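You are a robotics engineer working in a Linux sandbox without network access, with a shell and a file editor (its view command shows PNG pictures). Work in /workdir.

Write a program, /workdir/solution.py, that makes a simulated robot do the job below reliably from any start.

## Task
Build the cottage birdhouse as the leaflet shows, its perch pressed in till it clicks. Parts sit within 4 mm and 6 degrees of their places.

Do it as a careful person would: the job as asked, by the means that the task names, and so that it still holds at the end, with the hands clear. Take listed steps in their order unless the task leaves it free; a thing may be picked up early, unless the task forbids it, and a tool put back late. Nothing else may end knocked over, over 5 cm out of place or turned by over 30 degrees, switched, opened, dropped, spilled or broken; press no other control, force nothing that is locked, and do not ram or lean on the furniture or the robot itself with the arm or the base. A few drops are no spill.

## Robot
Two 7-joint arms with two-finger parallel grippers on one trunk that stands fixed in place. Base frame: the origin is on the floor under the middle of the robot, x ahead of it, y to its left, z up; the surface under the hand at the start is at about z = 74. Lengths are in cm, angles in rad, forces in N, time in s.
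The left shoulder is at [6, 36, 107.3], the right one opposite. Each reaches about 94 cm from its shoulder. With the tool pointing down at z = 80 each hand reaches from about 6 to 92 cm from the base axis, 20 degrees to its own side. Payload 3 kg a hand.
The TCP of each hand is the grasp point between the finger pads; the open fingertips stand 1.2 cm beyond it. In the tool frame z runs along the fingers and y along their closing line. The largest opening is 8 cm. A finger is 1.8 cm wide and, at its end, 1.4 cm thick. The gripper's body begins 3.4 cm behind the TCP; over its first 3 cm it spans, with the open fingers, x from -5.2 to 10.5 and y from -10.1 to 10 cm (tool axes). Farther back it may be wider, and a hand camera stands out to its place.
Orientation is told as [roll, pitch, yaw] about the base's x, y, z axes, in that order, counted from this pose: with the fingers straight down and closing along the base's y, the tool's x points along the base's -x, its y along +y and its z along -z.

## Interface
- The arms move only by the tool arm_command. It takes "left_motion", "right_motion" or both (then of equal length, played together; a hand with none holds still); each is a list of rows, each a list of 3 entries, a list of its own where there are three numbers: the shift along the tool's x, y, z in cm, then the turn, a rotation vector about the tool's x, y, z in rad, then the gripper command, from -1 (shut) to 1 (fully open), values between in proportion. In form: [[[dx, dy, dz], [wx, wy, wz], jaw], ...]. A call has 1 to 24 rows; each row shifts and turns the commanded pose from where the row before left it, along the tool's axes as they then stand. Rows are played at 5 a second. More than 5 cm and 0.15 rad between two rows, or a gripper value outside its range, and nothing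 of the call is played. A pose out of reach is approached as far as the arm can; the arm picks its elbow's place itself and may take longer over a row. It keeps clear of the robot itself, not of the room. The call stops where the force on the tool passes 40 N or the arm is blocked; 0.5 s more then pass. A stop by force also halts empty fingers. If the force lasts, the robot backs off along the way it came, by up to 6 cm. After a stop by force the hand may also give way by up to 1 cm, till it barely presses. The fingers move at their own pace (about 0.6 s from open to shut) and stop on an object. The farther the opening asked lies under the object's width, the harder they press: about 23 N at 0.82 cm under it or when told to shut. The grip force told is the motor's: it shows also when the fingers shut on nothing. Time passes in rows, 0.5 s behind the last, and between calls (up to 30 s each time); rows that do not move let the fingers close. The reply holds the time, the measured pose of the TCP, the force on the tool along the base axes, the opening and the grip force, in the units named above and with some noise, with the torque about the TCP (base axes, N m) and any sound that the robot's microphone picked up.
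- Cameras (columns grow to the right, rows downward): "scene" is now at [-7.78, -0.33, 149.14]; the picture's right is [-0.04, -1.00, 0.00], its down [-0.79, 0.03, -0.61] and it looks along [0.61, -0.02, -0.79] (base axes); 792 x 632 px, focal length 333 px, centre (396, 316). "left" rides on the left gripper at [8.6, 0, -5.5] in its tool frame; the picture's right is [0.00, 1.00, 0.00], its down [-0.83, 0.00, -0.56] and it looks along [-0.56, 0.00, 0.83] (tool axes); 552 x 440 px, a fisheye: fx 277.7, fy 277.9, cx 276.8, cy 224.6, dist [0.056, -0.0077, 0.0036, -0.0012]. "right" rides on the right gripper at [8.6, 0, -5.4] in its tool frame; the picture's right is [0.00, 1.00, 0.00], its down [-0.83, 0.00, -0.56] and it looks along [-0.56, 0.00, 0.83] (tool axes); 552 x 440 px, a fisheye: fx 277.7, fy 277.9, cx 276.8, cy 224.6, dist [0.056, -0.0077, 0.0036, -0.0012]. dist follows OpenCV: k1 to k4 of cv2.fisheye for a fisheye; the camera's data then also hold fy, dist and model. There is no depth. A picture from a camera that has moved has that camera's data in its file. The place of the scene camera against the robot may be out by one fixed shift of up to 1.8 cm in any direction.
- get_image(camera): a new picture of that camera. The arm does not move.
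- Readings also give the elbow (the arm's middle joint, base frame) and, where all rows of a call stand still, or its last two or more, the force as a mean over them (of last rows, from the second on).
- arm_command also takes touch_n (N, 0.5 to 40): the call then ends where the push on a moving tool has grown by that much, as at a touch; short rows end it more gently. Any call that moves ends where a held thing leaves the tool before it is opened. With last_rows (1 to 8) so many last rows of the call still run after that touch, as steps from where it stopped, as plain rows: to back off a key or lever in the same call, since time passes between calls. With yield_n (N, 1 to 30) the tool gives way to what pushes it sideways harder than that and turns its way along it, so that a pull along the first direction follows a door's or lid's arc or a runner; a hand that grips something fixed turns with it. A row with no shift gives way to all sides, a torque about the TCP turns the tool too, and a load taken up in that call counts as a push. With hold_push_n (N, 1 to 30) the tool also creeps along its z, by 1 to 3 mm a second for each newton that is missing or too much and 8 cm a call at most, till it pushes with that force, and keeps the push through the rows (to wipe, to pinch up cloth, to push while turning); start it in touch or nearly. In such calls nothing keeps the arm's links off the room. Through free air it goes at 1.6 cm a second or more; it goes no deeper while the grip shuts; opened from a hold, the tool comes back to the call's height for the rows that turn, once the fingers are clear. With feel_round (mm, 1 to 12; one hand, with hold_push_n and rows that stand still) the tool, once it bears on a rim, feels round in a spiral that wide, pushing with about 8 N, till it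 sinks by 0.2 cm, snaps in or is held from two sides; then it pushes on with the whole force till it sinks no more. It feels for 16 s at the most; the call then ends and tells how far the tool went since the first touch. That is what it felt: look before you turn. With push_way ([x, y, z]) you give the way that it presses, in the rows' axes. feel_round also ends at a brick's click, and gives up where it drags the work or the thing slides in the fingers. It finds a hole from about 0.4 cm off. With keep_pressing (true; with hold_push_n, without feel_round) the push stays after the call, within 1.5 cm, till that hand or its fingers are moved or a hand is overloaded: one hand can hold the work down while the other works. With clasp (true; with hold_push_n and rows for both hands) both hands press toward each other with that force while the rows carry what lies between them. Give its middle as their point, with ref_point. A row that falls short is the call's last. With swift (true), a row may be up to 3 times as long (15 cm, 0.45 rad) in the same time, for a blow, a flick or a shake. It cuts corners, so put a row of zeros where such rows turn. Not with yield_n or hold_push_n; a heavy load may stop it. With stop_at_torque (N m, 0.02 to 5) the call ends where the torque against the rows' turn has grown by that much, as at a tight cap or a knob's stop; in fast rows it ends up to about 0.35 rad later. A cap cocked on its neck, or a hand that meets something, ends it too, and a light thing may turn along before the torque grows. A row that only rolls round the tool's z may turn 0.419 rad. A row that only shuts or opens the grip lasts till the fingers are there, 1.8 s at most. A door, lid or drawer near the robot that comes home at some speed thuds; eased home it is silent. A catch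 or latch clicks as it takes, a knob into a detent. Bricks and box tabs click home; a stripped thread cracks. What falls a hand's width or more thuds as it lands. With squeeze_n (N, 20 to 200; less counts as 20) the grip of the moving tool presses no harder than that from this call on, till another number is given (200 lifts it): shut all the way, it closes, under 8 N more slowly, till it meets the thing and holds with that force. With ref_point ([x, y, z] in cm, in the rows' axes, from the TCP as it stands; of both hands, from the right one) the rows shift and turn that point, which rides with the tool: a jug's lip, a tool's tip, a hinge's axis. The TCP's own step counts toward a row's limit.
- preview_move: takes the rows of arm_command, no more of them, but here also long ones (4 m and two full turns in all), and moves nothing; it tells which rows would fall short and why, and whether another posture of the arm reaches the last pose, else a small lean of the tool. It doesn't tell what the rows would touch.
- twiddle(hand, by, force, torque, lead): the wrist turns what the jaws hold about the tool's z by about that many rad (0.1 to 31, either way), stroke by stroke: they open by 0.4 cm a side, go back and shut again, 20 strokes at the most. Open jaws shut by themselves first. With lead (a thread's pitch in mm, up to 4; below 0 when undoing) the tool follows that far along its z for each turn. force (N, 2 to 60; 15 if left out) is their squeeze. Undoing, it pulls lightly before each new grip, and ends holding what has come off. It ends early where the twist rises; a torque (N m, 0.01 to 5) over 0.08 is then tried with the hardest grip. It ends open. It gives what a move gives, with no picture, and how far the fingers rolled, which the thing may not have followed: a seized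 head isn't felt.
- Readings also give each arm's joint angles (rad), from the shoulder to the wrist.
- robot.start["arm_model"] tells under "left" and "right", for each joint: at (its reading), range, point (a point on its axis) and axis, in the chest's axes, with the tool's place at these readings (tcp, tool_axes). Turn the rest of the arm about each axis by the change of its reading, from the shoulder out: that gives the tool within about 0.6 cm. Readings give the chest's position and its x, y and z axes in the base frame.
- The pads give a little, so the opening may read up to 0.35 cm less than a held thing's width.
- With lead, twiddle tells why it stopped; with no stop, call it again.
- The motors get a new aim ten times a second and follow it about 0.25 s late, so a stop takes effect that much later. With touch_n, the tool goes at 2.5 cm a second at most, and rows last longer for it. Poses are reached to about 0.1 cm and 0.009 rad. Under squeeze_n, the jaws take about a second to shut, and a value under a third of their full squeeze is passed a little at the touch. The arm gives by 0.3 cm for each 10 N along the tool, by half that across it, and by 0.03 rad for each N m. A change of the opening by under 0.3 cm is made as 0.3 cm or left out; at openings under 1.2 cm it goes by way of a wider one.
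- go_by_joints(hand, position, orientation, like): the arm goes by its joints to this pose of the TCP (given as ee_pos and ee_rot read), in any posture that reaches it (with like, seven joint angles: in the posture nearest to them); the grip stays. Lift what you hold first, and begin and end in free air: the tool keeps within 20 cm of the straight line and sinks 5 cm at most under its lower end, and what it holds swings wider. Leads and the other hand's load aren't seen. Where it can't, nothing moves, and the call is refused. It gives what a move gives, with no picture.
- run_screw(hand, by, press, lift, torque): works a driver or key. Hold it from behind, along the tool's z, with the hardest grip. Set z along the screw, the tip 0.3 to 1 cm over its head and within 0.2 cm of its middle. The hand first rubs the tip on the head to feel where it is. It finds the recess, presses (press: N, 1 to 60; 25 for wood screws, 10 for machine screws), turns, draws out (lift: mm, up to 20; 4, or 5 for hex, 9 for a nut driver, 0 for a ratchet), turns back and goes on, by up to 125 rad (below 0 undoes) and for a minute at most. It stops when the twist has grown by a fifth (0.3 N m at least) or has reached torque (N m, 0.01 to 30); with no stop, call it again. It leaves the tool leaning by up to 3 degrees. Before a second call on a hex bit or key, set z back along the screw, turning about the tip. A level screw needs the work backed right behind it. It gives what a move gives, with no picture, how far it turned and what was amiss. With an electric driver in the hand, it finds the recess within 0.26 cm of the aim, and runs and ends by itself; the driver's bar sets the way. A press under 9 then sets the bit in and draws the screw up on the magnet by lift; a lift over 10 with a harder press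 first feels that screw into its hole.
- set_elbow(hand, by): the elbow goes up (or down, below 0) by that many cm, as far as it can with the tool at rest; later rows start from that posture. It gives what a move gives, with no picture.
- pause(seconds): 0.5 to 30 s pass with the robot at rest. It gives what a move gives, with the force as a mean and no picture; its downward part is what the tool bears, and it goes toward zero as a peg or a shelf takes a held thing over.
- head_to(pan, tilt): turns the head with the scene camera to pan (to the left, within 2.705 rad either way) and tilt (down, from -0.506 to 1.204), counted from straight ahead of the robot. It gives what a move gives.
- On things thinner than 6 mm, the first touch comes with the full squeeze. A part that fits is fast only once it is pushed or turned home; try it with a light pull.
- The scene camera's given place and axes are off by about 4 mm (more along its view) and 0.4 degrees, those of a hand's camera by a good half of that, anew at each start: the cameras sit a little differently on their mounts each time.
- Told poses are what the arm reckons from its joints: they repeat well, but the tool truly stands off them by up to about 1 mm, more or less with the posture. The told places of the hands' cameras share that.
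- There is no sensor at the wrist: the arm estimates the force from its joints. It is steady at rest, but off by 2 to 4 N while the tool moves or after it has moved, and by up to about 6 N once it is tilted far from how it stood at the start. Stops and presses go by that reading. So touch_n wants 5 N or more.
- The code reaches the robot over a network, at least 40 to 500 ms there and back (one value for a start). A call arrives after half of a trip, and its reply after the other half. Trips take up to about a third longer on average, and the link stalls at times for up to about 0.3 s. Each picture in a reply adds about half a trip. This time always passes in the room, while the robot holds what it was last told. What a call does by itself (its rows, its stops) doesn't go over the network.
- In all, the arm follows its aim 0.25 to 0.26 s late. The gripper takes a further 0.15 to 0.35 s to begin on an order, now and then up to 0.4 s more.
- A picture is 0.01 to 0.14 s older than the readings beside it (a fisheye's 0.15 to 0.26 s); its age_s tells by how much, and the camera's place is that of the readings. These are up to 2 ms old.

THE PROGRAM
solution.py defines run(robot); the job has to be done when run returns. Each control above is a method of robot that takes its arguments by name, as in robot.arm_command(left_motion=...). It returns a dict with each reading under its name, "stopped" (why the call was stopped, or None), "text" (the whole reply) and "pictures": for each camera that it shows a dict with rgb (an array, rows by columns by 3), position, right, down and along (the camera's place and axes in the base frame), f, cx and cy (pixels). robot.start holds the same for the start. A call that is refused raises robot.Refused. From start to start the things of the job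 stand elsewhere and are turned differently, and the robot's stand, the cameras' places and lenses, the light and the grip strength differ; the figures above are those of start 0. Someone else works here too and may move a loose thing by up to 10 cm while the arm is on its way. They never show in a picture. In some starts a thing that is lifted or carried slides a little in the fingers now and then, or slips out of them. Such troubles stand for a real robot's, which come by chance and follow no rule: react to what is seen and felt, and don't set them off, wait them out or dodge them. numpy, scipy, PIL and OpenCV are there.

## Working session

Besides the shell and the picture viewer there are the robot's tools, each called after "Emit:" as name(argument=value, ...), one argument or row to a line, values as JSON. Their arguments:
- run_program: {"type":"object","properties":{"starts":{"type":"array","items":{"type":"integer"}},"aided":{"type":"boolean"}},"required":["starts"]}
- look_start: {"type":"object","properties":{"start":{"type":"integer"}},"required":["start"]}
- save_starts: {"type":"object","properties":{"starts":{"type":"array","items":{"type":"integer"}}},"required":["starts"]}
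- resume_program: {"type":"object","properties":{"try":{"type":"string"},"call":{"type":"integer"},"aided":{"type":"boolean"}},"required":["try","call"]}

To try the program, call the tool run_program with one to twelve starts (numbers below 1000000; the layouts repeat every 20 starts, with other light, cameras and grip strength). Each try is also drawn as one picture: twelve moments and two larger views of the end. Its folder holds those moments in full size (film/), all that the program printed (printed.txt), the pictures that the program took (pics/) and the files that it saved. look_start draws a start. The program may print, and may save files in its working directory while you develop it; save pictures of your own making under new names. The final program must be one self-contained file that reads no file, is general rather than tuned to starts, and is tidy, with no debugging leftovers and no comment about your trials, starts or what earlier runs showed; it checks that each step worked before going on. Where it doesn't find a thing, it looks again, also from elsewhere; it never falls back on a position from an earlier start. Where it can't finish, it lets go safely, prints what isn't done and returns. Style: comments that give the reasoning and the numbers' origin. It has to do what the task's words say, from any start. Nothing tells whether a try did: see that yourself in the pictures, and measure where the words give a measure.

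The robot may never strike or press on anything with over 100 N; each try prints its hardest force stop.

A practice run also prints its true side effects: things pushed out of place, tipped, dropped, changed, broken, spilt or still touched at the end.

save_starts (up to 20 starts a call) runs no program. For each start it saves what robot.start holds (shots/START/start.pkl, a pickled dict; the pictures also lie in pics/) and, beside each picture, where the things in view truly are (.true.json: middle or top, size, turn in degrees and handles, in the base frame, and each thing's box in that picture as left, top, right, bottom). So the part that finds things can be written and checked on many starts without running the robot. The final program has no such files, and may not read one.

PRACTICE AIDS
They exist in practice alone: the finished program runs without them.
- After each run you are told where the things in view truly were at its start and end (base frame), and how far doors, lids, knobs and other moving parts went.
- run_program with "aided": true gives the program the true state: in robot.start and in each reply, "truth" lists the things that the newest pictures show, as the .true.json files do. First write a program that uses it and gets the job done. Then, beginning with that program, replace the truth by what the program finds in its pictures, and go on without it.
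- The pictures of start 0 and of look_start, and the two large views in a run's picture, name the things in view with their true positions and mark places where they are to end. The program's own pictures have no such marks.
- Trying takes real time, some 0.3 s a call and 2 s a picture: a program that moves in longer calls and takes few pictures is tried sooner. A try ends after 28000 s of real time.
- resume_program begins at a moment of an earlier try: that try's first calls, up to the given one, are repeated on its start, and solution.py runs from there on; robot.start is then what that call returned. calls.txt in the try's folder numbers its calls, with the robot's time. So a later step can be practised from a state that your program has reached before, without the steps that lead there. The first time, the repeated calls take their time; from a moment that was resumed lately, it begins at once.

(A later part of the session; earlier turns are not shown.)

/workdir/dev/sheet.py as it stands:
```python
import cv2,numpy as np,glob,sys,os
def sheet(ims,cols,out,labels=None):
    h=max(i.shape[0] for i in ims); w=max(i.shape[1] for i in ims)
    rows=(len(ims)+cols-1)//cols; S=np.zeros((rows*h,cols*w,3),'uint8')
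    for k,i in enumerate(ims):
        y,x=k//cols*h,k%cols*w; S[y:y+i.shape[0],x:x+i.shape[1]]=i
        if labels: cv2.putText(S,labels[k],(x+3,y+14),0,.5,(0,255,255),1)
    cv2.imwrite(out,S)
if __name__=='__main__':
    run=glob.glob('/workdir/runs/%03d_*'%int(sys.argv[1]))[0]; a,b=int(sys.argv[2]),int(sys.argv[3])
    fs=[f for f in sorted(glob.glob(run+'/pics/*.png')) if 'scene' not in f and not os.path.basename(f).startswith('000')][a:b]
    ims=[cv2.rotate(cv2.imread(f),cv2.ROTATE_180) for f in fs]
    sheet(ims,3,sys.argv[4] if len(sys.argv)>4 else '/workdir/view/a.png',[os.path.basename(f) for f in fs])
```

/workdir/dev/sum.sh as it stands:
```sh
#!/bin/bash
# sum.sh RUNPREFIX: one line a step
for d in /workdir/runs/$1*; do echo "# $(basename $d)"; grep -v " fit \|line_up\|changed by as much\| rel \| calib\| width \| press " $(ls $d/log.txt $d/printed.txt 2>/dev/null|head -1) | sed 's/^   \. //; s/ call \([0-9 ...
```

Emit:
run_program(
  starts=[371,372,373,374,375,376,377,378,379,380,381,382],
  aided=true,
)

```text
start 371: the program ran to its end; ended at 1392 s after 709 calls; force stops 1, the hardest at 40 N; side effects: none; picture: runs/045_start371/film.png
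truly, at the start (base frame, cm): birdhouse base middle [57.5, -8.5, 75.1], turned -90.0 degrees; nest plug middle [52.3, -26.2, 75.5], turned 147.0 degrees; seed cake middle [48.0, -60.6, 75.5], turned 116.0 degrees; corner post middle [41.0, 28.1, 80.8], turned -81.0 degrees; corner post middle [46.7, 29.1, 80.8], turned -81.0 degrees; corner post middle [52.4, 30.0, 80.8], turned -81.0 degrees; corner post middle [58.2, 30.9, 80.8], turned -81.0 degrees; window wall middle [44.8, 14.1, 80.3], turned -86.0 degrees; window wall middle [50.7, 14.5, 80.3], turned -86.0 degrees; entrance wall middle [56.3, 14.8, 82.9], turned -86.0 degrees; gable wall middle [62.4, 15.2, 82.9], turned -86.0 degrees; picket fence middle [41.6, -39.3, 77.4], turned -99.0 degrees; picket fence middle [46.7, -40.1, 77.4], turned -99.0 degrees; birdhouse roof middle [73.4, -39.6, 79.0], turned -16.0 degrees; carved finch middle [31.3, -50.9, 74.9], turned -28.0 degrees; perch middle [39.9, -19.5, 74.6], turned -112.0 degrees
truly, at the end (base frame, cm): birdhouse base middle [55.3, -6.7, 75.1], turned -90.0 degrees; nest plug middle [57.8, -6.6, 76.3], turned 143.0 degrees; seed cake middle [47.6, -6.6, 76.3], turned 133.0 degrees; corner post middle [62.7, -12.3, 80.8], turned -180.0 degrees; corner post middle [62.8, -1.3, 80.8], turned 179.0 degrees; corner post middle [52.7, -12.2, 80.8], turned 180.0 degrees; corner post middle [52.8, -1.2, 80.8], turned -180.0 degrees; window wall middle [57.7, -12.3, 81.7], turned 180.0 degrees; window wall middle [57.8, -1.2, 81.7], turned -180.0 degrees; entrance wall middle [52.3, -6.7, 84.3], turned -90.0 degrees; gable wall middle [62.8, -6.7, 84.3], turned -90.0 degrees; picket fence middle [46.9, -12.7, 77.6], turned 90.0 degrees; picket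 fence middle [47.0, -0.6, 77.6], turned 89.0 degrees; birdhouse roof middle [57.9, -6.7, 90.0], turned -90.0 degrees; carved finch middle [57.8, -6.3, 96.4], turned -90.0 degrees; perch middle [50.0, -6.7, 82.2], turned -90.0 degrees
base: the base has slipped out of the fingers
corner post 3: the corner post has slipped out of the fingers
roof: the roof has slipped out of the fingers
The birdhouse is built.

start 372: the program ran to its end; ended at 1077 s after 560 calls; force stops 0; side effects: none; picture: runs/045_start372/film.png
truly, at the start (base frame, cm): birdhouse base middle [58.9, 6.2, 75.1], turned 107.0 degrees; nest plug middle [64.3, -36.6, 75.5], turned 147.0 degrees; seed cake middle [40.3, -36.7, 75.5], turned 92.0 degrees; corner post middle [49.4, 48.0, 80.8], turned -101.0 degrees; corner post middle [55.1, 46.9, 80.8], turned -101.0 degrees; corner post middle [60.8, 45.8, 80.8], turned -101.0 degrees; corner post middle [66.5, 44.8, 80.8], turned -101.0 degrees; window wall middle [49.4, 29.3, 80.3], turned -83.0 degrees; window wall middle [55.4, 30.0, 80.3], turned -83.0 degrees; entrance wall middle [60.9, 30.6, 82.9], turned -83.0 degrees; gable wall middle [67.0, 31.3, 82.9], turned -83.0 degrees; picket fence middle [49.5, -28.0, 77.4], turned -78.0 degrees; picket fence middle [54.6, -26.9, 77.4], turned -78.0 degrees; birdhouse roof middle [80.4, -22.2, 79.0], turned -158.0 degrees; carved finch middle [56.3, -12.3, 74.9], turned -118.0 degrees; perch middle [47.5, -12.4, 74.6], turned -101.0 degrees
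truly, at the end (base frame, cm): birdhouse base middle [53.3, 3.0, 75.1], turned -90.0 degrees; nest plug middle [55.8, 3.0, 76.3], turned -172.0 degrees; seed cake middle [45.7, 3.0, 76.3], turned 169.0 degrees; corner post middle [50.8, 8.6, 80.8], turned -180.0 degrees; corner post middle [50.8, -2.4, 80.8], turned -180.0 degrees; corner post middle [60.8, 8.6, 80.8], turned 179.0 degrees; corner post middle [60.8, -2.5, 80.8], turned -90.0 degrees; window wall middle [55.8, -2.4, 81.7], turned 180.0 degrees; window wall middle [55.7, 8.6, 81.7], turned 180.0 degrees; entrance wall middle [50.3, 3.0, 84.3], turned -90.0 degrees; gable wall middle [60.8, 3.1, 84.3], turned -90.0 degrees; picket fence middle [45.0, -3.0, 77.6], turned -90.0 degrees; picket fence middle [45.0, 9.0, 77.6], turned 90.0 degrees; birdhouse roof middle [55.9, 3.0, 90.0], turned 90.0 degrees; carved finch middle [56.3, -12.3, 74.9], turned -118.0 degrees; perch middle [48.0, 3.0, 82.2], turned -90.0 degrees
finch: there is no way to take the finch
finch: there is no way to take the finch
finch: there is no way to take the finch
finch: there is no way to take the finch
finch: there is no way to take the finch
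finch: there is no way to take the finch
finch: there is no way to take the finch
Not done: finch, turn of the finch

start 373: the program ran to its end; ended at 1362 s after 700 calls; force stops 0; side effects: none; picture: runs/045_start373/film.png
truly, at the start (base frame, cm): birdhouse base middle [72.4, -7.3, 75.1], turned -25.0 degrees; nest plug middle [49.7, -48.0, 75.5], turned 79.0 degrees; seed cake middle [43.4, -56.8, 75.5], turned 92.0 degrees; corner post middle [54.7, 36.2, 80.8], turned -91.0 degrees; corner post middle [60.5, 36.1, 80.8], turned -91.0 degrees; corner post middle [66.3, 36.0, 80.8], turned -91.0 degrees; corner post middle [72.1, 35.9, 80.8], turned -91.0 degrees; window wall middle [59.4, 16.9, 80.3], turned -78.0 degrees; window wall middle [65.2, 18.2, 80.3], turned -78.0 degrees; entrance wall middle [70.6, 19.4, 82.9], turned -78.0 degrees; gable wall middle [76.7, 20.7, 82.9], turned -78.0 degrees; picket fence middle [46.1, -30.8, 77.4], turned -111.0 degrees; picket fence middle [51.0, -32.7, 77.4], turned -111.0 degrees; birdhouse roof middle [72.5, -35.8, 79.0], turned 144.0 degrees; carved finch middle [44.5, -11.8, 74.9], turned -177.0 degrees; perch middle [53.8, -10.2, 74.6], turned -116.0 degrees
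truly, at the end (base frame, cm): birdhouse base middle [53.3, -0.8, 75.1], turned -90.0 degrees; nest plug middle [55.8, -0.9, 76.3], turned 110.0 degrees; seed cake middle [45.6, -0.9, 76.3], turned 124.0 degrees; corner post middle [60.8, -6.3, 80.8], turned -179.0 degrees; corner post middle [60.8, 4.7, 80.8], turned 179.0 degrees; corner post middle [50.8, -6.3, 80.8], turned 179.0 degrees; corner post middle [50.8, 4.7, 80.8], turned -179.0 degrees; window wall middle [55.8, -6.3, 81.7], turned 180.0 degrees; window wall middle [55.8, 4.7, 81.7], turned 180.0 degrees; entrance wall middle [50.3, -0.8, 84.3], turned -90.0 degrees; gable wall middle [60.8, -0.8, 84.3], turned -90.0 degrees; picket fence middle [45.1, -6.8, 77.6], turned 90.0 degrees; picket fence middle [45.1, 5.2, 77.6], turned 90.0 degrees; birdhouse roof middle [55.8, -0.8, 90.0], turned 90.0 degrees; carved finch middle [55.8, -0.4, 96.4], turned -90.0 degrees; perch middle [48.1, -0.8, 82.2], turned -90.0 degrees
picket fence 1: the picket fence has slipped out of the fingers
The birdhouse is built.

start 374: the program ran to its end; ended at 1444 s after 667 calls; force stops 0; side effects: none; picture: runs/045_start374/film.png
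truly, at the start (base frame, cm): birdhouse base middle [68.1, -7.1, 75.1], turned -5.0 degrees; nest plug middle [42.9, -57.3, 75.5], turned 137.0 degrees; seed cake middle [44.7, -49.5, 75.5], turned -93.0 degrees; corner post middle [44.2, 31.7, 80.8], turned -103.0 degrees; corner post middle [49.8, 30.4, 80.8], turned -103.0 degrees; corner post middle [55.5, 29.1, 80.8], turned -103.0 degrees; corner post middle [61.1, 27.8, 80.8], turned -103.0 degrees; window wall middle [54.1, 13.7, 80.3], turned -83.0 degrees; window wall middle [60.1, 14.4, 80.3], turned -83.0 degrees; entrance wall middle [65.6, 15.1, 82.9], turned -83.0 degrees; gable wall middle [71.7, 15.8, 82.9], turned -83.0 degrees; picket fence middle [54.6, -39.7, 77.4], turned -91.0 degrees; picket fence middle [59.8, -39.8, 77.4], turned -91.0 degrees; birdhouse roof middle [77.6, -50.4, 79.0], turned 65.0 degrees; carved finch middle [71.1, -24.1, 74.9], turned -169.0 degrees; perch middle [50.0, -16.1, 74.6], turned -84.0 degrees
truly, at the end (base frame, cm): birdhouse base middle [53.0, -5.0, 75.1], turned -90.0 degrees; nest plug middle [55.5, -5.0, 76.3], turned 129.0 degrees; seed cake middle [45.3, -5.1, 76.3], turned -85.0 degrees; corner post middle [60.5, -10.4, 80.8], turned -179.0 degrees; corner post middle [60.5, 0.6, 80.8], turned 180.0 degrees; corner post middle [50.5, -10.5, 80.8], turned -179.0 degrees; corner post middle [50.4, 0.5, 80.8], turned -180.0 degrees; window wall middle [55.6, -10.4, 81.7], turned 180.0 degrees; window wall middle [55.5, 0.5, 81.7], turned 180.0 degrees; entrance wall middle [50.0, -5.0, 84.3], turned -90.0 degrees; gable wall middle [60.5, -5.0, 84.3], turned -90.0 degrees; picket fence middle [44.7, -11.1, 77.6], turned 91.0 degrees; picket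 fence middle [44.6, 1.0, 77.6], turned 91.0 degrees; birdhouse roof middle [55.5, -5.0, 90.0], turned 90.0 degrees; carved finch middle [55.5, -4.6, 96.4], turned -89.0 degrees; perch middle [47.7, -5.0, 82.2], turned -90.0 degrees
finch: there is no way to take the finch
The birdhouse is built.

start 375: the program ran to its end; ended at 1292 s after 660 calls; force stops 0; side effects: none; picture: runs/045_start375/film.png
truly, at the start (base frame, cm): birdhouse base middle [69.8, 6.2, 75.1], turned -113.0 degrees; nest plug middle [65.8, -40.4, 75.5], turned 30.0 degrees; seed cake middle [46.1, -41.2, 75.5], turned -63.0 degrees; corner post middle [50.8, 45.2, 80.8], turned -101.0 degrees; corner post middle [56.5, 44.1, 80.8], turned -101.0 degrees; corner post middle [62.2, 43.0, 80.8], turned -101.0 degrees; corner post middle [67.9, 41.9, 80.8], turned -101.0 degrees; window wall middle [51.6, 30.3, 80.3], turned -98.0 degrees; window wall middle [57.5, 29.5, 80.3], turned -98.0 degrees; entrance wall middle [63.0, 28.8, 82.9], turned -98.0 degrees; gable wall middle [69.1, 27.9, 82.9], turned -98.0 degrees; picket fence middle [50.1, -22.7, 77.4], turned -87.0 degrees; picket fence middle [55.3, -22.4, 77.4], turned -87.0 degrees; birdhouse roof middle [71.2, -21.4, 79.0], turned 50.0 degrees; carved finch middle [47.1, 7.5, 74.9], turned 59.0 degrees; perch middle [49.1, 0.8, 74.6], turned -107.0 degrees
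truly, at the end (base frame, cm): birdhouse base middle [53.5, -1.0, 75.1], turned -90.0 degrees; seed cake middle [45.8, -1.1, 76.3], turned 7.0 degrees; corner post middle [61.0, -6.5, 80.8], turned -180.0 degrees; corner post middle [51.0, -6.5, 80.8], turned 178.0 degrees; corner post middle [51.0, 4.5, 80.8], turned -89.0 degrees; window wall middle [55.9, -6.5, 81.7], turned 180.0 degrees; entrance wall middle [50.6, -0.9, 84.3], turned -90.0 degrees; picket fence middle [45.2, -7.0, 77.6], turned -90.0 degrees; picket fence middle [45.2, 5.0, 77.6], turned -90.0 degrees; birdhouse roof middle [56.1, -0.9, 90.0], turned 90.0 degrees; carved finch middle [56.1, -0.5, 96.4], turned -89.0 degrees; perch middle [48.3, -0.9, 82.2], turned -90.0 degrees; post rack middle [59.3, 43.6, 75.1], turned -101.0 degrees; trim rack middle [52.9, -25.8, 75.0], turned -87.0 degrees; wall rack middle [60.4, 29.1, 75.3], turned -98.0 degrees
The birdhouse is built.

start 376: the program ran to its end; ended at 1242 s after 638 calls; force stops 0; side effects: none; picture: runs/045_start376/film.png
truly, at the start (base frame, cm): birdhouse base middle [57.1, 1.8, 75.1], turned -126.0 degrees; nest plug middle [40.5, -43.7, 75.5], turned 127.0 degrees; seed cake middle [71.2, -54.8, 75.5], turned -111.0 degrees; corner post middle [58.5, 38.6, 80.8], turned -84.0 degrees; corner post middle [64.2, 39.2, 80.8], turned -84.0 degrees; corner post middle [70.0, 39.9, 80.8], turned -84.0 degrees; corner post middle [75.7, 40.5, 80.8], turned -84.0 degrees; window wall middle [42.6, 24.7, 80.3], turned -91.0 degrees; window wall middle [48.6, 24.6, 80.3], turned -91.0 degrees; entrance wall middle [54.1, 24.5, 82.9], turned -91.0 degrees; gable wall middle [60.3, 24.4, 82.9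], turned -91.0 degrees; picket fence middle [44.0, -27.0, 77.4], turned -77.0 degrees; picket fence middle [49.0, -25.8, 77.4], turned -77.0 degrees; birdhouse roof middle [67.7, -28.9, 79.0], turned 112.0 degrees; carved finch middle [55.5, -53.2, 74.9], turned 142.0 degrees; perch middle [52.4, -18.0, 74.6], turned -103.0 degrees
truly, at the end (base frame, cm): birdhouse base middle [53.2, -1.1, 75.1], turned -90.0 degrees; nest plug middle [55.7, -1.1, 76.3], turned -131.0 degrees; seed cake middle [45.5, -1.1, 76.3], turned -31.0 degrees; corner post middle [60.7, -6.5, 80.8], turned -88.0 degrees; corner post middle [60.7, 4.5, 80.8], turned 178.0 degrees; corner post middle [50.7, -6.5, 80.8], turned -180.0 degrees; corner post middle [50.7, 4.4, 80.8], turned -180.0 degrees; window wall middle [55.6, -6.5, 81.7], turned 180.0 degrees; window wall middle [55.6, 4.4, 81.7], turned -180.0 degrees; entrance wall middle [50.2, -1.0, 84.3], turned -90.0 degrees; gable wall middle [60.7, -1.0, 84.3], turned -90.0 degrees; picket fence middle [44.9, -7.1, 77.6], turned 90.0 degrees; picket fence middle [44.9, 4.9, 77.6], turned -90.0 degrees; birdhouse roof middle [55.8, -1.0, 90.0], turned 90.0 degrees; carved finch middle [55.8, -0.7, 96.4], turned -90.0 degrees; perch middle [47.9, -1.0, 82.2], turned -90.0 degrees
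The birdhouse is built.

start 377: the program ran to its end; ended at 1731 s after 713 calls; force stops 0; side effects: none; picture: runs/045_start377/film.png
truly, at the start (base frame, cm): birdhouse base middle [64.2, -24.2, 75.1], turned 173.0 degrees; nest plug middle [56.3, -65.5, 75.5], turned -49.0 degrees; seed cake middle [36.4, -53.1, 75.5], turned -92.0 degrees; corner post middle [47.2, 25.4, 80.8], turned -100.0 degrees; corner post middle [52.9, 24.4, 80.8], turned -100.0 degrees; corner post middle [58.6, 23.4, 80.8], turned -100.0 degrees; corner post middle [64.4, 22.4, 80.8], turned -100.0 degrees; window wall middle [40.7, 4.4, 80.3], turned -78.0 degrees; window wall middle [46.5, 5.7, 80.3], turned -78.0 degrees; entrance wall middle [52.0, 6.8, 82.9], turned -78.0 degrees; gable wall middle [58.0, 8.1, 82.9], turned -78.0 degrees; picket fence middle [41.3, -38.7, 77.4], turned -89.0 degrees; picket fence middle [46.5, -38.5, 77.4], turned -89.0 degrees; birdhouse roof middle [68.1, -49.4, 79.0], turned 57.0 degrees; carved finch middle [34.2, -33.2, 74.9], turned 75.0 degrees; perch middle [47.9, -22.2, 74.6], turned -74.0 degrees
truly, at the end (base frame, cm): birdhouse base middle [53.3, -13.0, 75.1], turned -90.0 degrees; nest plug middle [55.7, -13.1, 76.3], turned 27.0 degrees; seed cake middle [45.5, -13.0, 76.3], turned -143.0 degrees; corner post middle [60.8, -18.5, 80.8], turned -179.0 degrees; corner post middle [60.8, -7.5, 80.8], turned 180.0 degrees; corner post middle [50.8, -18.5, 80.8], turned 179.0 degrees; corner post middle [50.7, -7.5, 80.8], turned 180.0 degrees; window wall middle [55.8, -18.5, 81.7], turned 180.0 degrees; window wall middle [55.8, -7.5, 81.7], turned -180.0 degrees; entrance wall middle [50.3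, -13.0, 84.3], turned -90.0 degrees; gable wall middle [60.8, -12.9, 84.3], turned -90.0 degrees; picket fence middle [44.9, -19.0, 77.6], turned 90.0 degrees; picket fence middle [44.9, -7.0, 77.6], turned 90.0 degrees; birdhouse roof middle [55.8, -12.9, 90.0], turned 90.0 degrees; carved finch middle [55.8, -12.5, 96.4], turned -90.0 degrees; perch middle [48.0, -13.0, 82.2], turned -90.0 degrees
base: the jaws missed the base
corner post 1: the corner post has slipped out of the fingers
The birdhouse is built.

start 378: the program ran to its end; ended at 1525 s after 702 calls; force stops 0; side effects: none; picture: runs/045_start378/film.png
truly, at the start (base frame, cm): birdhouse base middle [50.9, 7.6, 75.1], turned 82.0 degrees; nest plug middle [39.4, -37.2, 75.5], turned 101.0 degrees; seed cake middle [34.8, -50.3, 75.5], turned -27.0 degrees; corner post middle [47.8, 42.7, 80.8], turned -83.0 degrees; corner post middle [53.5, 43.5, 80.8], turned -83.0 degrees; corner post middle [59.3, 44.2, 80.8], turned -83.0 degrees; corner post middle [65.1, 44.9, 80.8], turned -83.0 degrees; window wall middle [47.7, 27.7, 80.3], turned -91.0 degrees; window wall middle [53.7, 27.6, 80.3], turned -91.0 degrees; entrance wall middle [59.3, 27.5, 82.9], turned -91.0 degrees; gable wall middle [65.4, 27.4, 82.9], turned -91.0 degrees; picket fence middle [34.7, -19.7, 77.4], turned -80.0 degrees; picket fence middle [39.8, -18.8, 77.4], turned -80.0 degrees; birdhouse roof middle [55.8, -28.7, 79.0], turned 169.0 degrees; carved finch middle [31.9, -35.9, 74.9], turned -101.0 degrees; perch middle [45.7, -6.3, 74.6], turned -87.0 degrees
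truly, at the end (base frame, cm): birdhouse base middle [53.1, -1.0, 75.1], turned -90.0 degrees; nest plug middle [55.6, -1.0, 76.3], turned -157.0 degrees; seed cake middle [45.4, -1.1, 76.3], turned 131.0 degrees; corner post middle [60.6, -6.5, 80.8], turned -179.0 degrees; corner post middle [60.6, 4.5, 80.8], turned 178.0 degrees; corner post middle [50.6, -6.5, 80.8], turned 180.0 degrees; corner post middle [50.5, 4.5, 80.8], turned 180.0 degrees; window wall middle [55.6, -6.5, 81.7], turned 180.0 degrees; window wall middle [55.6, 4.5, 81.7], turned 180.0 degrees; entrance wall middle [50.0, -1.0, 84.3], turned -90.0 degrees; gable wall middle [60.5, -1.0, 84.3], turned -90.0 degrees; picket fence middle [44.8, -7.0, 77.6], turned -90.0 degrees; picket fence middle [44.8, 4.9, 77.6], turned -90.0 degrees; birdhouse roof middle [55.5, -1.0, 90.0], turned 90.0 degrees; carved finch middle [55.5, -0.6, 96.4], turned -90.0 degrees; perch middle [47.8, -1.0, 82.2], turned -90.0 degrees
base: the base has slipped out of the fingers
finch: the finch has slipped out of the fingers
The birdhouse is built.

start 379: the program ran to its end; ended at 1511 s after 772 calls; force stops 0; side effects: none; picture: runs/045_start379/film.png
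truly, at the start (base frame, cm): birdhouse base middle [64.1, -2.5, 75.1], turned -114.0 degrees; nest plug middle [58.7, -40.6, 75.5], turned -166.0 degrees; seed cake middle [50.7, -54.5, 75.5], turned 26.0 degrees; corner post middle [49.5, 33.3, 80.8], turned -79.0 degrees; corner post middle [55.2, 34.5, 80.8], turned -79.0 degrees; corner post middle [60.9, 35.6, 80.8], turned -79.0 degrees; corner post middle [66.6, 36.7, 80.8], turned -79.0 degrees; window wall middle [46.9, 19.6, 80.3], turned -93.0 degrees; window wall middle [52.9, 19.3, 80.3], turned -93.0 degrees; entrance wall middle [58.4, 18.9, 82.9], turned -93.0 degrees; gable wall middle [64.6, 18.6, 82.9], turned -93.0 degrees; picket fence middle [46.2, -28.5, 77.4], turned -93.0 degrees; picket fence middle [51.4, -28.8, 77.4], turned -93.0 degrees; birdhouse roof middle [77.9, -31.6, 79.0], turned -77.0 degrees; carved finch middle [61.3, -23.4, 74.9], turned 3.0 degrees; perch middle [46.1, -14.5, 74.6], turned -74.0 degrees
truly, at the end (base frame, cm): birdhouse base middle [53.3, -1.0, 75.1], turned -90.0 degrees; nest plug middle [55.8, -1.0, 76.3], turned -120.0 degrees; seed cake middle [45.5, -1.0, 76.3], turned 22.0 degrees; corner post middle [60.8, -6.5, 80.8], turned -179.0 degrees; corner post middle [60.8, 4.5, 80.8], turned -1.0 degrees; corner post middle [50.8, -6.5, 80.8], turned 180.0 degrees; corner post middle [50.8, 4.5, 80.8], turned -180.0 degrees; window wall middle [55.7, -6.5, 81.7], turned 180.0 degrees; window wall middle [55.8, 4.5, 81.7], turned -180.0 degrees; entrance wall middle [50.3, -1.0, 84.3], turned -90.0 degrees; gable wall middle [60.8, -1.0, 84.3], turned -90.0 degrees; picket fence middle [45.0, -7.0, 77.6], turned 90.0 degrees; picket fence middle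 [45.0, 5.0, 77.6], turned 90.0 degrees; birdhouse roof middle [55.9, -1.0, 90.0], turned -90.0 degrees; carved finch middle [55.9, -0.6, 96.4], turned -90.0 degrees; perch middle [48.1, -1.0, 82.2], turned -90.0 degrees
corner post 2: the corner post has slipped out of the fingers
corner post 2: the corner post has slipped out of the fingers
The birdhouse is built.

start 380: the program ran to its end; ended at 1329 s after 676 calls; force stops 0; side effects: none; picture: runs/045_start380/film.png
truly, at the start (base frame, cm): birdhouse base middle [65.3, 2.4, 75.1], turned -2.0 degrees; nest plug middle [36.4, -45.1, 75.5], turned 44.0 degrees; seed cake middle [32.3, -13.9, 75.5], turned -149.0 degrees; corner post middle [35.7, 41.5, 80.8], turned -107.0 degrees; corner post middle [41.3, 39.8, 80.8], turned -107.0 degrees; corner post middle [46.8, 38.0, 80.8], turned -107.0 degrees; corner post middle [52.3, 36.3, 80.8], turned -107.0 degrees; window wall middle [31.3, 20.7, 80.3], turned -89.0 degrees; window wall middle [37.3, 20.9, 80.3], turned -89.0 degrees; entrance wall middle [42.8, 20.9, 82.9], turned -89.0 degrees; gable wall middle [49.0, 21.1, 82.9], turned -89.0 degrees; picket fence middle [34.3, -27.7, 77.4], turned -98.0 degrees; picket fence middle [39.5, -28.5, 77.4], turned -98.0 degrees; birdhouse roof middle [54.9, -31.1, 79.0], turned 178.0 degrees; carved finch middle [43.6, -6.1, 74.9], turned 55.0 degrees; perch middle [43.1, -13.6, 74.6], turned -100.0 degrees
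truly, at the end (base frame, cm): birdhouse base middle [53.0, 3.0, 75.1], turned -90.0 degrees; nest plug middle [55.5, 3.1, 76.3], turned 174.0 degrees; seed cake middle [45.3, 3.0, 76.3], turned -57.0 degrees; corner post middle [60.5, -2.5, 80.8], turned 180.0 degrees; corner post middle [60.5, 8.5, 80.8], turned 179.0 degrees; corner post middle [50.5, -2.4, 80.8], turned 180.0 degrees; corner post middle [50.5, 8.6, 80.8], turned 180.0 degrees; window wall middle [55.5, -2.4, 81.7], turned 0.0 degrees; window wall middle [55.6, 8.6, 81.7], turned 180.0 degrees; entrance wall middle [50.1, 3.1, 84.3], turned -90.0 degrees; gable wall middle [60.5, 3.1, 84.3], turned -90.0 degrees; picket fence middle [44.7, -3.0, 77.6], turned 90.0 degrees; picket fence middle [44.7, 9.0, 77.6], turned 90.0 degrees; birdhouse roof middle [55.6, 3.1, 90.0], turned 90.0 degrees; carved finch middle [55.6, 3.4, 96.4], turned -90.0 degrees; perch middle [47.8, 3.1, 82.2], turned -90.0 degrees
The birdhouse is built.

start 381: the program ran to its end; ended at 1393 s after 644 calls; force stops 1, the hardest at 40 N; side effects: none; picture: runs/045_start381/film.png
truly, at the start (base frame, cm): birdhouse base middle [52.7, -8.3, 75.1], turned 43.0 degrees; nest plug middle [33.9, -56.3, 75.5], turned 89.0 degrees; seed cake middle [40.3, -62.3, 75.5], turned -120.0 degrees; corner post middle [38.4, 30.0, 80.8], turned -99.0 degrees; corner post middle [44.2, 29.1, 80.8], turned -99.0 degrees; corner post middle [49.9, 28.1, 80.8], turned -99.0 degrees; corner post middle [55.6, 27.1, 80.8], turned -99.0 degrees; window wall middle [37.1, 14.8, 80.3], turned -88.0 degrees; window wall middle [43.1, 15.0, 80.3], turned -88.0 degrees; entrance wall middle [48.6, 15.2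, 82.9], turned -88.0 degrees; gable wall middle [54.8, 15.4, 82.9], turned -88.0 degrees; picket fence middle [39.3, -39.0, 77.4], turned -107.0 degrees; picket fence middle [44.3, -40.6, 77.4], turned -107.0 degrees; birdhouse roof middle [61.2, -35.9, 79.0], turned -34.0 degrees; carved finch middle [30.8, -8.8, 74.9], turned 115.0 degrees; perch middle [33.5, -19.7, 74.6], turned -87.0 degrees
truly, at the end (base frame, cm): birdhouse base middle [55.2, -3.1, 75.1], turned -91.0 degrees; nest plug middle [57.8, -3.1, 76.3], turned 76.0 degrees; seed cake middle [47.6, -3.1, 76.3], turned -107.0 degrees; corner post middle [52.8, 2.4, 80.8], turned 90.0 degrees; corner post middle [52.7, -8.6, 80.8], turned 179.0 degrees; corner post middle [62.8, 2.3, 80.8], turned -91.0 degrees; corner post middle [62.7, -8.7, 80.8], turned -88.0 degrees; window wall middle [57.6, -8.7, 81.7], turned 179.0 degrees; window wall middle [57.7, 2.4, 81.7], turned -180.0 degrees; entrance wall middle [52.3, -3.2, 84.3], turned -90.0 degrees; gable wall middle [62.8, -3.2, 84.3], turned -90.0 degrees; picket fence middle [46.9, -9.0, 77.6], turned 89.0 degrees; picket fence middle [47.0, 2.9, 77.6], turned -91.0 degrees; birdhouse roof middle [57.9, -3.2, 90.0], turned -90.0 degrees; carved finch middle [57.9, -2.8, 96.4], turned -90.0 degrees; perch middle [50.0, -3.2, 82.2], turned -90.0 degrees
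perch: there is no way to take the perch
The birdhouse is built.

start 382: the program ran to its end; ended at 511 s after 238 calls; force stops 0; side effects: none; picture: runs/045_start382/film.png
truly, at the start (base frame, cm): birdhouse base middle [51.2, -5.5, 75.1], turned 86.0 degrees; nest plug middle [44.4, -58.4, 75.5], turned -88.0 degrees; seed cake middle [51.8, -24.3, 75.5], turned 169.0 degrees; corner post middle [47.0, 32.8, 80.8], turned -69.0 degrees; corner post middle [52.4, 34.9, 80.8], turned -69.0 degrees; corner post middle [57.8, 36.9, 80.8], turned -69.0 degrees; corner post middle [63.2, 39.0, 80.8], turned -69.0 degrees; window wall middle [27.2, 18.2, 80.3], turned -98.0 degrees; window wall middle [33.1, 17.3, 80.3], turned -98.0 degrees; entrance wall middle [38.6, 16.5, 82.9], turned -98.0 degrees; gable wall middle [44.7, 15.6, 82.9], turned -98.0 degrees; picket fence middle [30.0, -36.6, 77.4], turned -55.0 degrees; picket fence middle [34.3, -33.6, 77.4], turned -55.0 degrees; birdhouse roof middle [59.3, -37.7, 79.0], turned -171.0 degrees; carved finch middle [36.6, -52.6, 74.9], turned 40.0 degrees; perch middle [28.7, -9.5, 74.6], turned -71.0 degrees
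truly, at the end (base frame, cm): birdhouse base middle [53.1, -2.9, 75.1], turned -90.0 degrees; nest plug middle [55.6, -3.0, 76.3], turned -18.0 degrees; seed cake middle [45.4, -2.9, 76.3], turned 147.0 degrees; corner post middle [47.0, 32.8, 80.8], turned -69.0 degrees; corner post middle [52.4, 34.8, 80.8], turned -69.0 degrees; corner post middle [64.9, 6.7, 75.1], turned 177.0 degrees; corner post middle [60.5, -8.4, 80.8], turned -180.0 degrees; window wall middle [27.2, 18.2, 80.3], turned -98.0 degrees; window wall middle [33.1, 17.3, 80.3], turned -98.0 degrees; entrance wall middle [38.6, 16.5, 82.9], turned -98.0 degrees; gable wall middle [44.7, 15.6, 82.9], turned -98.0 degrees; picket fence middle [30.0, -36.6, 77.4], turned -55.0 degrees; picket fence middle [34.3, -33.6, 77.4], turned -55.0 degrees; birdhouse roof middle [59.3, -37.7, 79.0], turned -171.0 degrees; carved finch middle [36.6, -52.6, 74.9], turned 40.0 degrees; perch middle [28.7, -9.5, 74.6], turned -71.0 degrees
corner post 2: the corner post has slipped out of the fingers
corner post 2: there is no way to take the corner post
corner post 2: there is no way to take the corner post
corner post 2: there is no way to take the corner post
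corner post 2: there is no way to take the corner post
corner post 2: there is no way to take the corner post
corner post 2: there is no way to take the corner post
Not done: corner post 2, corner post 3, corner post 4, gable wall, window wall 1, window wall 2, entrance wall
```

```bash
cd /workdir; bash dev/sum.sh 045_start372 160; bash dev/sum.sh 045_start382 200; cat dev/tools.py
```

```text
# 045_start372
| survey @0;locate 2 base 1.0 0.98 [2.96 2.96] True;| base @46;site [53. 3.] -90 [];plan base right 4.2 1 [61.848 7.072 76.178] -72 90;locate 11 base 1.0 0.92 [2.84 2.18] True;locate 12 base 1.0 0.92 [2.84 2.17] True;| seed cake @67;plan seed cake right 4.3 3 [ 40.423 -36.653 76.85 ] -16 60;locate 13 seed cake 0.88 0.89 [2.67 2.29 2.62 2.26] True;left 0.06;locate 16 seed cake 0.82 0.78 [2.65] True;| nest plug @96;plan nest plug right 1.0 0 [ 64.208 -36.713 76.85 ] 20 60;locate 17 nest plug 0.74 0.83 [2.38 1.67 2.39 1.71] True;left 0.03;locate 20 nest plug 0.96 0.68 [2.7] True;| post 1 @126;locate 21 base 1.0 0.94 [2.83] True;plan post left 3.7 0 [66.273 44.664 85.2 ] -101 -90;locate 28 post 0.99 0.97 [2.77 2.77] True;left -0.16;locate 31 post 0.99 0.93 [2.69] True;| post 2 @186;plan post left 0.9 0 [60.769 45.885 85.243] -10 -90;locate 32 post 0.94 0.83 [2.38 2.38] True;left -0.08;locate 35 post 0.95 0.88 [2.59] True;| post 3 @215;plan post left 0.8 0 [55.036 46.973 85.205] -10 -90;locate 36 post 0.96 0.85 [2.32 2.32] True;left 0.06;locate 39 post 0.99 0.93 [2.66] True;| post 4 @243;plan post left 0.8 0 [49.342 48.024 85.203] -10 -90;locate 40 post 0.96 0.87 [2.25 2.25] True;left -0.11;locate 43 post 0.98 0.86 [2.48] True;| gable @272;plan gable left 1.6 0 [67.269 31.264 88.9 ] -83 -90;locate 44 gable 1.0 0.97 [2.1 2.09] True;left 0.0;locate 47 gable 0.93 0.81 [2.49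] True;| window 1 @305;plan window left 2.5 0 [49.345 29.232 84.472] -83 -180;locate 48 window 0.75 0.97 [2.14 2.15] True;left 0.08;locate 51 window 0.97 0.73 [1.92] True;| window 2 @338;plan window left 11.2 0 [55.664 27.879 85.733] -83 -180;locate 52 window 0.84 0.94 [2.05 2.05] True;left 0.08;locate 55 window 0.98 0.88 [1.53] True;| entrance @373;plan entrance left 1.6 0 [61.275 30.767 88.914] -83 -90;locate 56 entrance 0.83 0.95 [1.25 1.25] True;left -0.02;locate 59 entrance 0.93 0.87 [1.99] True;| perch @407;plan perch right 5.7 0 [ 47.016 -12.153 75.601] 167 -180;locate 60 perch 0.98 0.93 [2.82 1.89 2.47 2.47 2.1 2.82 2.83 2.27 2.52 2.57 2.2 2.82] True;slid [0.47 0.64 0.51] [0.08 0. 0.2 ] [ 0. 0.02 -0. ];perch [-0.07 0.161 -0.019] [-5.8 1.8 0.7];call 444 None | ['heard: snap'];locate 64 perch 0.85 0.37 [1.06 1.06] True;| picket fence 1 @453;plan picket fence right 11.5 3 [ 49.47 -28.254 79.4 ] 12 0;locate 65 picket fence 0.84 0.69 [1.56 1.38 1.58 1.4 ] True;left 0.06;locate 68 picket fence 0.82 0.63 [1.2] True;| picket fence 2 @483;plan picket fence right 9.5 0 [ 54.659 -26.911 79.319] -168 0;locate 69 picket fence 0.77 0.83 [2.19 1.36 2.18 1.39] True;left -0.06;locate 72 picket fence 0.84 0.82 [1.29] True;| roof @514;plan roof right 1.7 0 [ 80.893 -22.288 83.4 ] 113 0;locate 73 roof 0.75 0.97 [2.69 2.69] True;left -0.05;locate 76 roof 0.8 0.88 [0.98] True;| finch @544;finch: there is no way to take the finch;| finch @549;finch: there is no way to take the finch;| finch @551;finch: there is no way to take the finch;| finch @553;finch: there is no way to take the finch;| finch @555;finch: there is no way to take the finch;| finch @557;finch: there is no way to take the finch;| finch @559;finch: there is no way to take the finch;Not done: finch, turn of the finch;
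# 045_start382
| survey @0;locate 2 base 0.98 0.97 [2.92 2.93] True;| base @46;site [53. -3.] -90 [];plan base right 3.8 1 [54.209 -5.819 76.252] -94 90;locate 11 base 1.0 0.92 [2.84 2.01] True;locate 12 base 1.0 0.91 [2.81 2.24] True;| seed cake @67;plan seed cake right 3.3 1 [ 51.729 -24.478 76.85 ] 81 60;locate 13 seed cake 0.87 0.87 [2.59 2.34 2.6 2.33] True;left 0.06;locate 16 seed cake 0.8 0.82 [2.65] True;| nest plug @97;plan nest plug right 4.2 1 [ 43.943 -58.45 76.85 ] -11 60;locate 17 nest plug 0.81 0.79 [2.4 1.86 2.39 1.84] True;left -0.05;locate 20 nest plug 0.96 0.47 [2.58] True;| post 1 @127;locate 21 base 1.0 0.93 [2.8] True;plan post left 1.0 0 [63.488 38.774 85.2 ] 21 -90;locate 28 post 0.97 0.8 [2.28 2.28] True;left -0.09;locate 32 post 0.99 0.92 [2.59] True;| post 2 @191;plan post left 0.9 0 [57.912 36.874 85.186] 21 -90;locate 33 post 0.93 0.83 [2.44 2.44] True;call 206 stopped in row 15 (left hand): the held thing left the tool | [];post 2: the post has slipped out of the fingers;seek post [34, 35, 36, 37] 0.82 0.63 (array([64.9, 6.5, 75.1]), array([-1., -0., -0.]), True);| post 2 @225;post 2: there is no way to take the post;| post 2 @229;post 2: there is no way to take the post;| post 2 @231;post 2: there is no way to take the post;| post 2 @233;post 2: there is no way to take the post;| post 2 @235;post 2: there is no way to take the post;| post 2 @237;post 2: there is no way to take the post;Not done: post 2, post 3, post 4, gable, window 1, window 2, entrance, perch, picket fence 1, picket fence 2, roof, finch, turn of the finch;
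import sys,glob,pickle,json,os,time
sys.path.insert(0,'/workdir/dev')
from geo import load,rect
from sheet import sheet
for _f in sorted(glob.glob('/workdir/src/*.py')): exec(compile(open(_f).read(),_f,'exec'))
np.set_printoptions(precision=3,suppress=True,linewidth=160)
def draw(sightings,poses=None,k=3,pad=25,gain=1.2,rot=True):
    s0=sightings[0]; uv=np.vstack([s.uv for s in sightings])
    h,w=s0.view.rgb.shape[:2]
    if len(uv)==0: uv=np.array([[0,0],[w,h]])
    x0,y0=np.maximum(uv.min(0)-pad,0).astype(int); x1,y1=np.minimum(uv.max(0)+pad,[w,h]).astype(int)
    if k>20: k=k/max(x1-x0,y1-y0)
    im=np.clip(s0.view.rgb[y0:y1,x0:x1,::-1]*gain,0,255).astype('uint8'); im=cv2.resize(im,None,fx=k,fy=k,interpolation=cv2.INTER_CUBIC)
    for i,s in enumerate(sightings):
        p=s.uv if poses is None else s.view.pixels(carry(poses[i],s.points))
        if not hasattr(s,'seen'): continue
        m=((p-s.seen)*s.normal).sum(1)
        for q,f,e in zip(p,s.found,m):
            c=(0,255,0) if f and abs(e)<.5 else (0,200,255) if f and abs(e)<1 else (0,0,255)
            cv2.circle(im,tuple(np.round(((q-[x0,y0]+.5)*k-.5)*16).astype(int)),16,c,-1,cv2.LINE_AA,4)
    return cv2.rotate(im,cv2.ROTATE_180) if rot and s0.view.dist is not None else im
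def rundir(run,start=None): return glob.glob('/workdir/runs/%03d_start%s'%(run,'*' if start is None else start))[0]
_LOADED=[]
class LazyView(View):
    def __init__(s,pic,f):
        View.__init__(s,dict(pic,rgb=np.ones((2,2,3)))); s.file=f; del s.rgb,s.light
    def __getattr__(s,k):
        if k not in ('rgb','light'): raise AttributeError(k)
        s.rgb=cv2.imread(s.file)[:,:,::-1].astype(np.float32); s.light=(s.rgb/s.rgb.mean())**2.2; _LOADED.append(s)
        if len(_LOADED)>45:
            o=_LOADED.pop(0); del o.rgb,o.light; o.channels={}; o.search=None
        return s.__dict__[k]
def views(run,start=None,mounts=None,only=None):
    d=rundir(run,start); L=pickle.load(open(d+'/views.pkl','rb'))
    fs=[f for f in glob.glob(d+'/pics/*.png') if 'scene' not in f and not os.path.basename(f).startswith('000')]
    fs.sort(key=lambda f:int(os.path.basename(f).split('_')[0])); fs=fs[len(fs)-len(L):] if len(fs)>len(L) else fs
    out=[]
    for i,(l,f) in enumerate(zip(L,fs)):
        if only is not None and not only(i,l): out.append(None); continue
        v=LazyView(l['pic'],f); m=l['mount'] if mounts is None else mounts[l['side']]
        v.tool=v.pose@inv(CAMERA); v.tool[:3,3]=l['pose'][:3,3]; v.pose=v.tool@CAMERA@(np.eye(4) if m is None else m); v.screens=[(fingers(round(l['opening'],1)),v.tool),(PALM,v.tool)]
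        v.log=l; v.file=f; v.side=l['side']; v.n=len(out); out.append(v)
    return out
def truth(start):
    t=json.load(open(f'/workdir/shots/{start%20}/pics/000_scene.true.json'))['things']; o={}
    for x in t:
        n=x['name'].split()[-1] if 'wall' not in x['name'] else x['name'].split()[0]; c=x['centre']; F=lambda z:flat(c[0],c[1],z,x['yaw']*DEG)
        T={'base':F(76.2),'plug':F(74),'cake':F(74),'post':F(76.1),'window':F(74.8),'gable':F(74.8),'entrance':F(74.8)@shift(0,.45,0),'fence':F(74.6),'roof':F(84),
           'finch':F(74.9)@turn(X,90*DEG)@shift(.1,0,-1.4),'perch':F(74.6)@shift(0,1.5,0)}[n]
        if n=='finch' and x['tilt']<80: T=F(c[2])@turn(Y,x['tilt']*DEG)@shift(.1,0,-1.4)
        o.setdefault(n,[]).append(T)
    return o
def ortho(v,T,xr,yr,ppc=20,gain=1.3,tick=1):
    xs=np.arange(xr[0],xr[1],1/ppc); ys=np.arange(yr[1],yr[0],-1/ppc); XX,YY=np.meshgrid(xs,ys)
    uv=v.project(carry(T,np.stack([XX,YY,0*XX],-1))).astype('float32')
    im=np.clip(cv2.remap(v.rgb[:,:,::-1].copy(),uv[...,0],uv[...,1],cv2.INTER_CUBIC)*gain,0,255).astype('uint8')
    if tick:
        for x in np.arange(np.ceil(xr[0]/tick)*tick,xr[1],tick):
            u=int(round((x-xr[0])*ppc)); cv2.putText(im,'%g'%x,(u+1,10),0,.35,(0,255,255),1)
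            for y in np.arange(np.ceil(yr[0]/tick)*tick,yr[1],tick): cv2.drawMarker(im,(u,int(round((yr[1]-y)*ppc))),(255,255,0),cv2.MARKER_CROSS,3)
        for y in np.arange(np.ceil(yr[0]/tick)*tick,yr[1],tick): cv2.putText(im,'%g'%y,(0,int(round((yr[1]-y)*ppc))-1),0,.35,(0,255,255),1)
    return im

_SHAPES={s.name:s for s in list(globals().values()) if isinstance(s,Shape)}
class FakeArm:
    def __init__(s,side,pose): s.side,s.pose,s.aim=side,pose,pose
def bench_at(v,cls=None):
    """the job's state when view v was taken"""
    st=v.log['state']; b=(cls or Job).__new__(cls or Job)
    b.arms=b.left,b.right=[FakeArm(sd,v.tool if sd==v.side else d['aim']) for sd,d in zip(('left','right'),st['arms'])]
    b.things=[Thing(_SHAPES[n],T) for n,T,_ in st['things']]
    ob=lambda h: None if h is None else getattr(b,h) if isinstance(h,str) else b.things[h]
    for t,(_,_,h) in zip(b.things,st['things']): t.holder=ob(h)
    for t,T in zip(b.things,st.get('seats',())): t.seat=T
    for a,d in zip(b.arms,st['arms']): a.load=ob(d['load']); a.look=lambda:v
    b.__dict__.update(st['extra']); b.base=(b.every(BASE) or [None])[0]; v.arm=getattr(b,v.side)
    return b
def last(only=None,**k):
    S,P,_,_=_DBG['align']; i=[j for j in range(len(S)) if only is None or j in only]
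    return draw([S[j] for j in i],[P[j] for j in i],**k)
def oldviews(run,mounts,w={'left':(0.006,-.005,-.036),'right':(-.189,-.135,.043)},opening=8.0):
    out=[]
    for f in sorted(glob.glob(rundir(run)+'/pics/*.png')):
        n=os.path.basename(f)[:-4]; side=n.split('_')[1]
        if side=='scene' or n.startswith('000'): continue
        v=View(load(run,n)); v.tool=shift(*-np.array(w[side]))@v.pose@inv(CAMERA); v.pose=v.tool@CAMERA@mounts[side]
        v.screens=[(fingers(opening),v.tool),(PALM,v.tool)]; v.side=side; v.n=n; out.append(v)
    return out
def faces(shape,pose,vs,screens=(),spread=(.2,.2,.02,.002,.002,.03),reaches=(8,5,3,3),dist=32,show=True,sig=.15):
    """multi-view pose fit, then an offset for each face; returns pose, views used"""
    vs=[v for v in vs if np.linalg.norm(v.pose[:3,3]-carry(pose,shape.middle))<dist and v.shows(v.project(carry(pose,shape.middle)),40)]
    F=shift(*carry(pose,shape.middle)); mv=lambda x:F@step(x)@inv(F)@pose
    x,su=align([(v,shape,v.screens+list(screens)) for v in vs],lambda x:[inv(v.pose)@mv(x) for v in vs],spread,reaches)
    S,P,_,_=_DBG['align']; print(shape.name,[v.n for v in vs],x,su.round(2))
    keys={}; rows=[]
    for i,(s,T) in enumerate(zip(S,P)):
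        if not len(s.points): continue
        m=s.misses(T); base=s.view.pixels(carry(T,s.points))
        for j,k in enumerate(s.k):
            if not s.found[j]: continue
            n1,n2,p=shape.face1[k],shape.face2[k],shape.points[k]; D=np.linalg.pinv(np.array([n1,n2])); r={}
            for n,d,second in ((n1,D[:,0],0),(n2,D[:,1],1)):
                key=(*(n.round(2)+0.),round(n@p,2))
                if shape.mark[k] and second and np.abs(n).max()<.999: key=('ring',round(shape.mark[k]))
                elif 1e-3<abs(n[np.abs(n).argsort()[1]]) and len(shape.solids[0].normals)>12: key=('round',round(n@p,2))
                r[keys.setdefault(key,len(keys))]=(s.view.pixels(carry(T,p+.01*d))-base[j])@s.normal[j]/.01
            rows.append((r,m[j],s.weight[j],s.sign[j]))
    A=np.zeros((len(rows),len(keys)+1)); b=np.array([r[1] for r in rows]); w0=np.array([r[2] for r in rows])
    for i,r in enumerate(rows):
        for k,v in r[0].items(): A[i,k]=v
        A[i,-1]=r[3]
    d=np.zeros(A.shape[1]); pri=np.diag(np.r_[np.full(len(keys),sig**-2.),.1**-2])
    for sc in (3,2,1,.7,.7):
        w=w0/(1+((b+A@d)/sc)**2)**2; H=A.T@(w[:,None]*A)+pri; d=np.linalg.solve(H,-A.T@(w*b))
    sd=np.sqrt(np.diag(np.linalg.inv(H)))
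    if show: print('  ',*[f'{tuple(float(q) if not isinstance(q,str) else q for q in k)}:{d[i]:+.2f}' for k,i in sorted(keys.items(),key=lambda t:str(t[0])) if sd[i]<.03],'bias %.2f'%d[-1])
    return mv(x),S,P
DBG=_DBG
if os.path.exists('/workdir/view/a.png'): os.remove('/workdir/view/a.png')
class OffRobot:
    def __init__(s,k): s.start=pickle.load(open(f'/workdir/shots/{k if os.path.exists(f"/workdir/shots/{k}/start.pkl") else k%20}/start.pkl','rb'))
def offline(k):
    """a Job that knows the truth of a layout; leaflet and table from the start's scene picture"""
    r=OffRobot(k); j=Job(r); t=truth(k)
    for a in j.arms: a.aim=a.lookout; a.reaches=lambda *p:True; a.reply=dict(a.reply); a.reply[a.side+'_joint angles']=a.homes[0]
    ref={BASE:t['base'][0],ROOF:t['roof'][0],WALL_RACK:t['window'][1]@shift(0,3,-.8),POST_RACK:t['post'][1]@shift(0,2.9,-2.1),FENCE_RACK:t['fence'][0]@shift(0,2.6,-.6),CAKE:t['cake'][0],FINCH:t['finch'][0],PLUG:t['plug'][0],PERCH:t['perch'][0]}
    for sh,T in ref.items():
        th=Thing(sh,T); j.things+=[th]+[Thing(p,U,th) for p,U in sh.stock]
    j.base=j.things[0]; f=f'/workdir/dev/cache_leaf{k%20}.pkl'
    if not os.path.exists(f):
        sc=View(r.start['pictures']['scene']); j.set_head_right.__func__
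        x,su=align([(sc,BASE,[])],lambda x:[inv(shift(*x)@sc.pose)@j.base.pose],[1,1,1],(10,8,5,3,2)); sc.pose=shift(*x)@sc.pose
        j.table=Search(sc).table(); pickle.dump((j.table,j.seek(LEAFLET,[sc],j.things)),open(f,'wb'))
    j.table,L=pickle.load(open(f,'rb'))
    if L is not None: j.things.append(Thing(LEAFLET,L))
    return j
def plan_view(j,extra=(),k=3):
    im=np.full((100*k,160*k,3),255,'uint8'); px=lambda P:np.int32(np.c_[80-P[:,1],115-P[:,0]]*k)
    cv2.rectangle(im,*map(tuple,px(j.table).tolist()),(180,200,220),-1)
    for sh,T,c in [(t.shape,t.pose,(0,0,0)) for t in j.things]+list(extra):
        for s in sh.solids: cv2.polylines(im,[cv2.convexHull(px(carry(T,s.corners)))],True,c,1)
    return im
```

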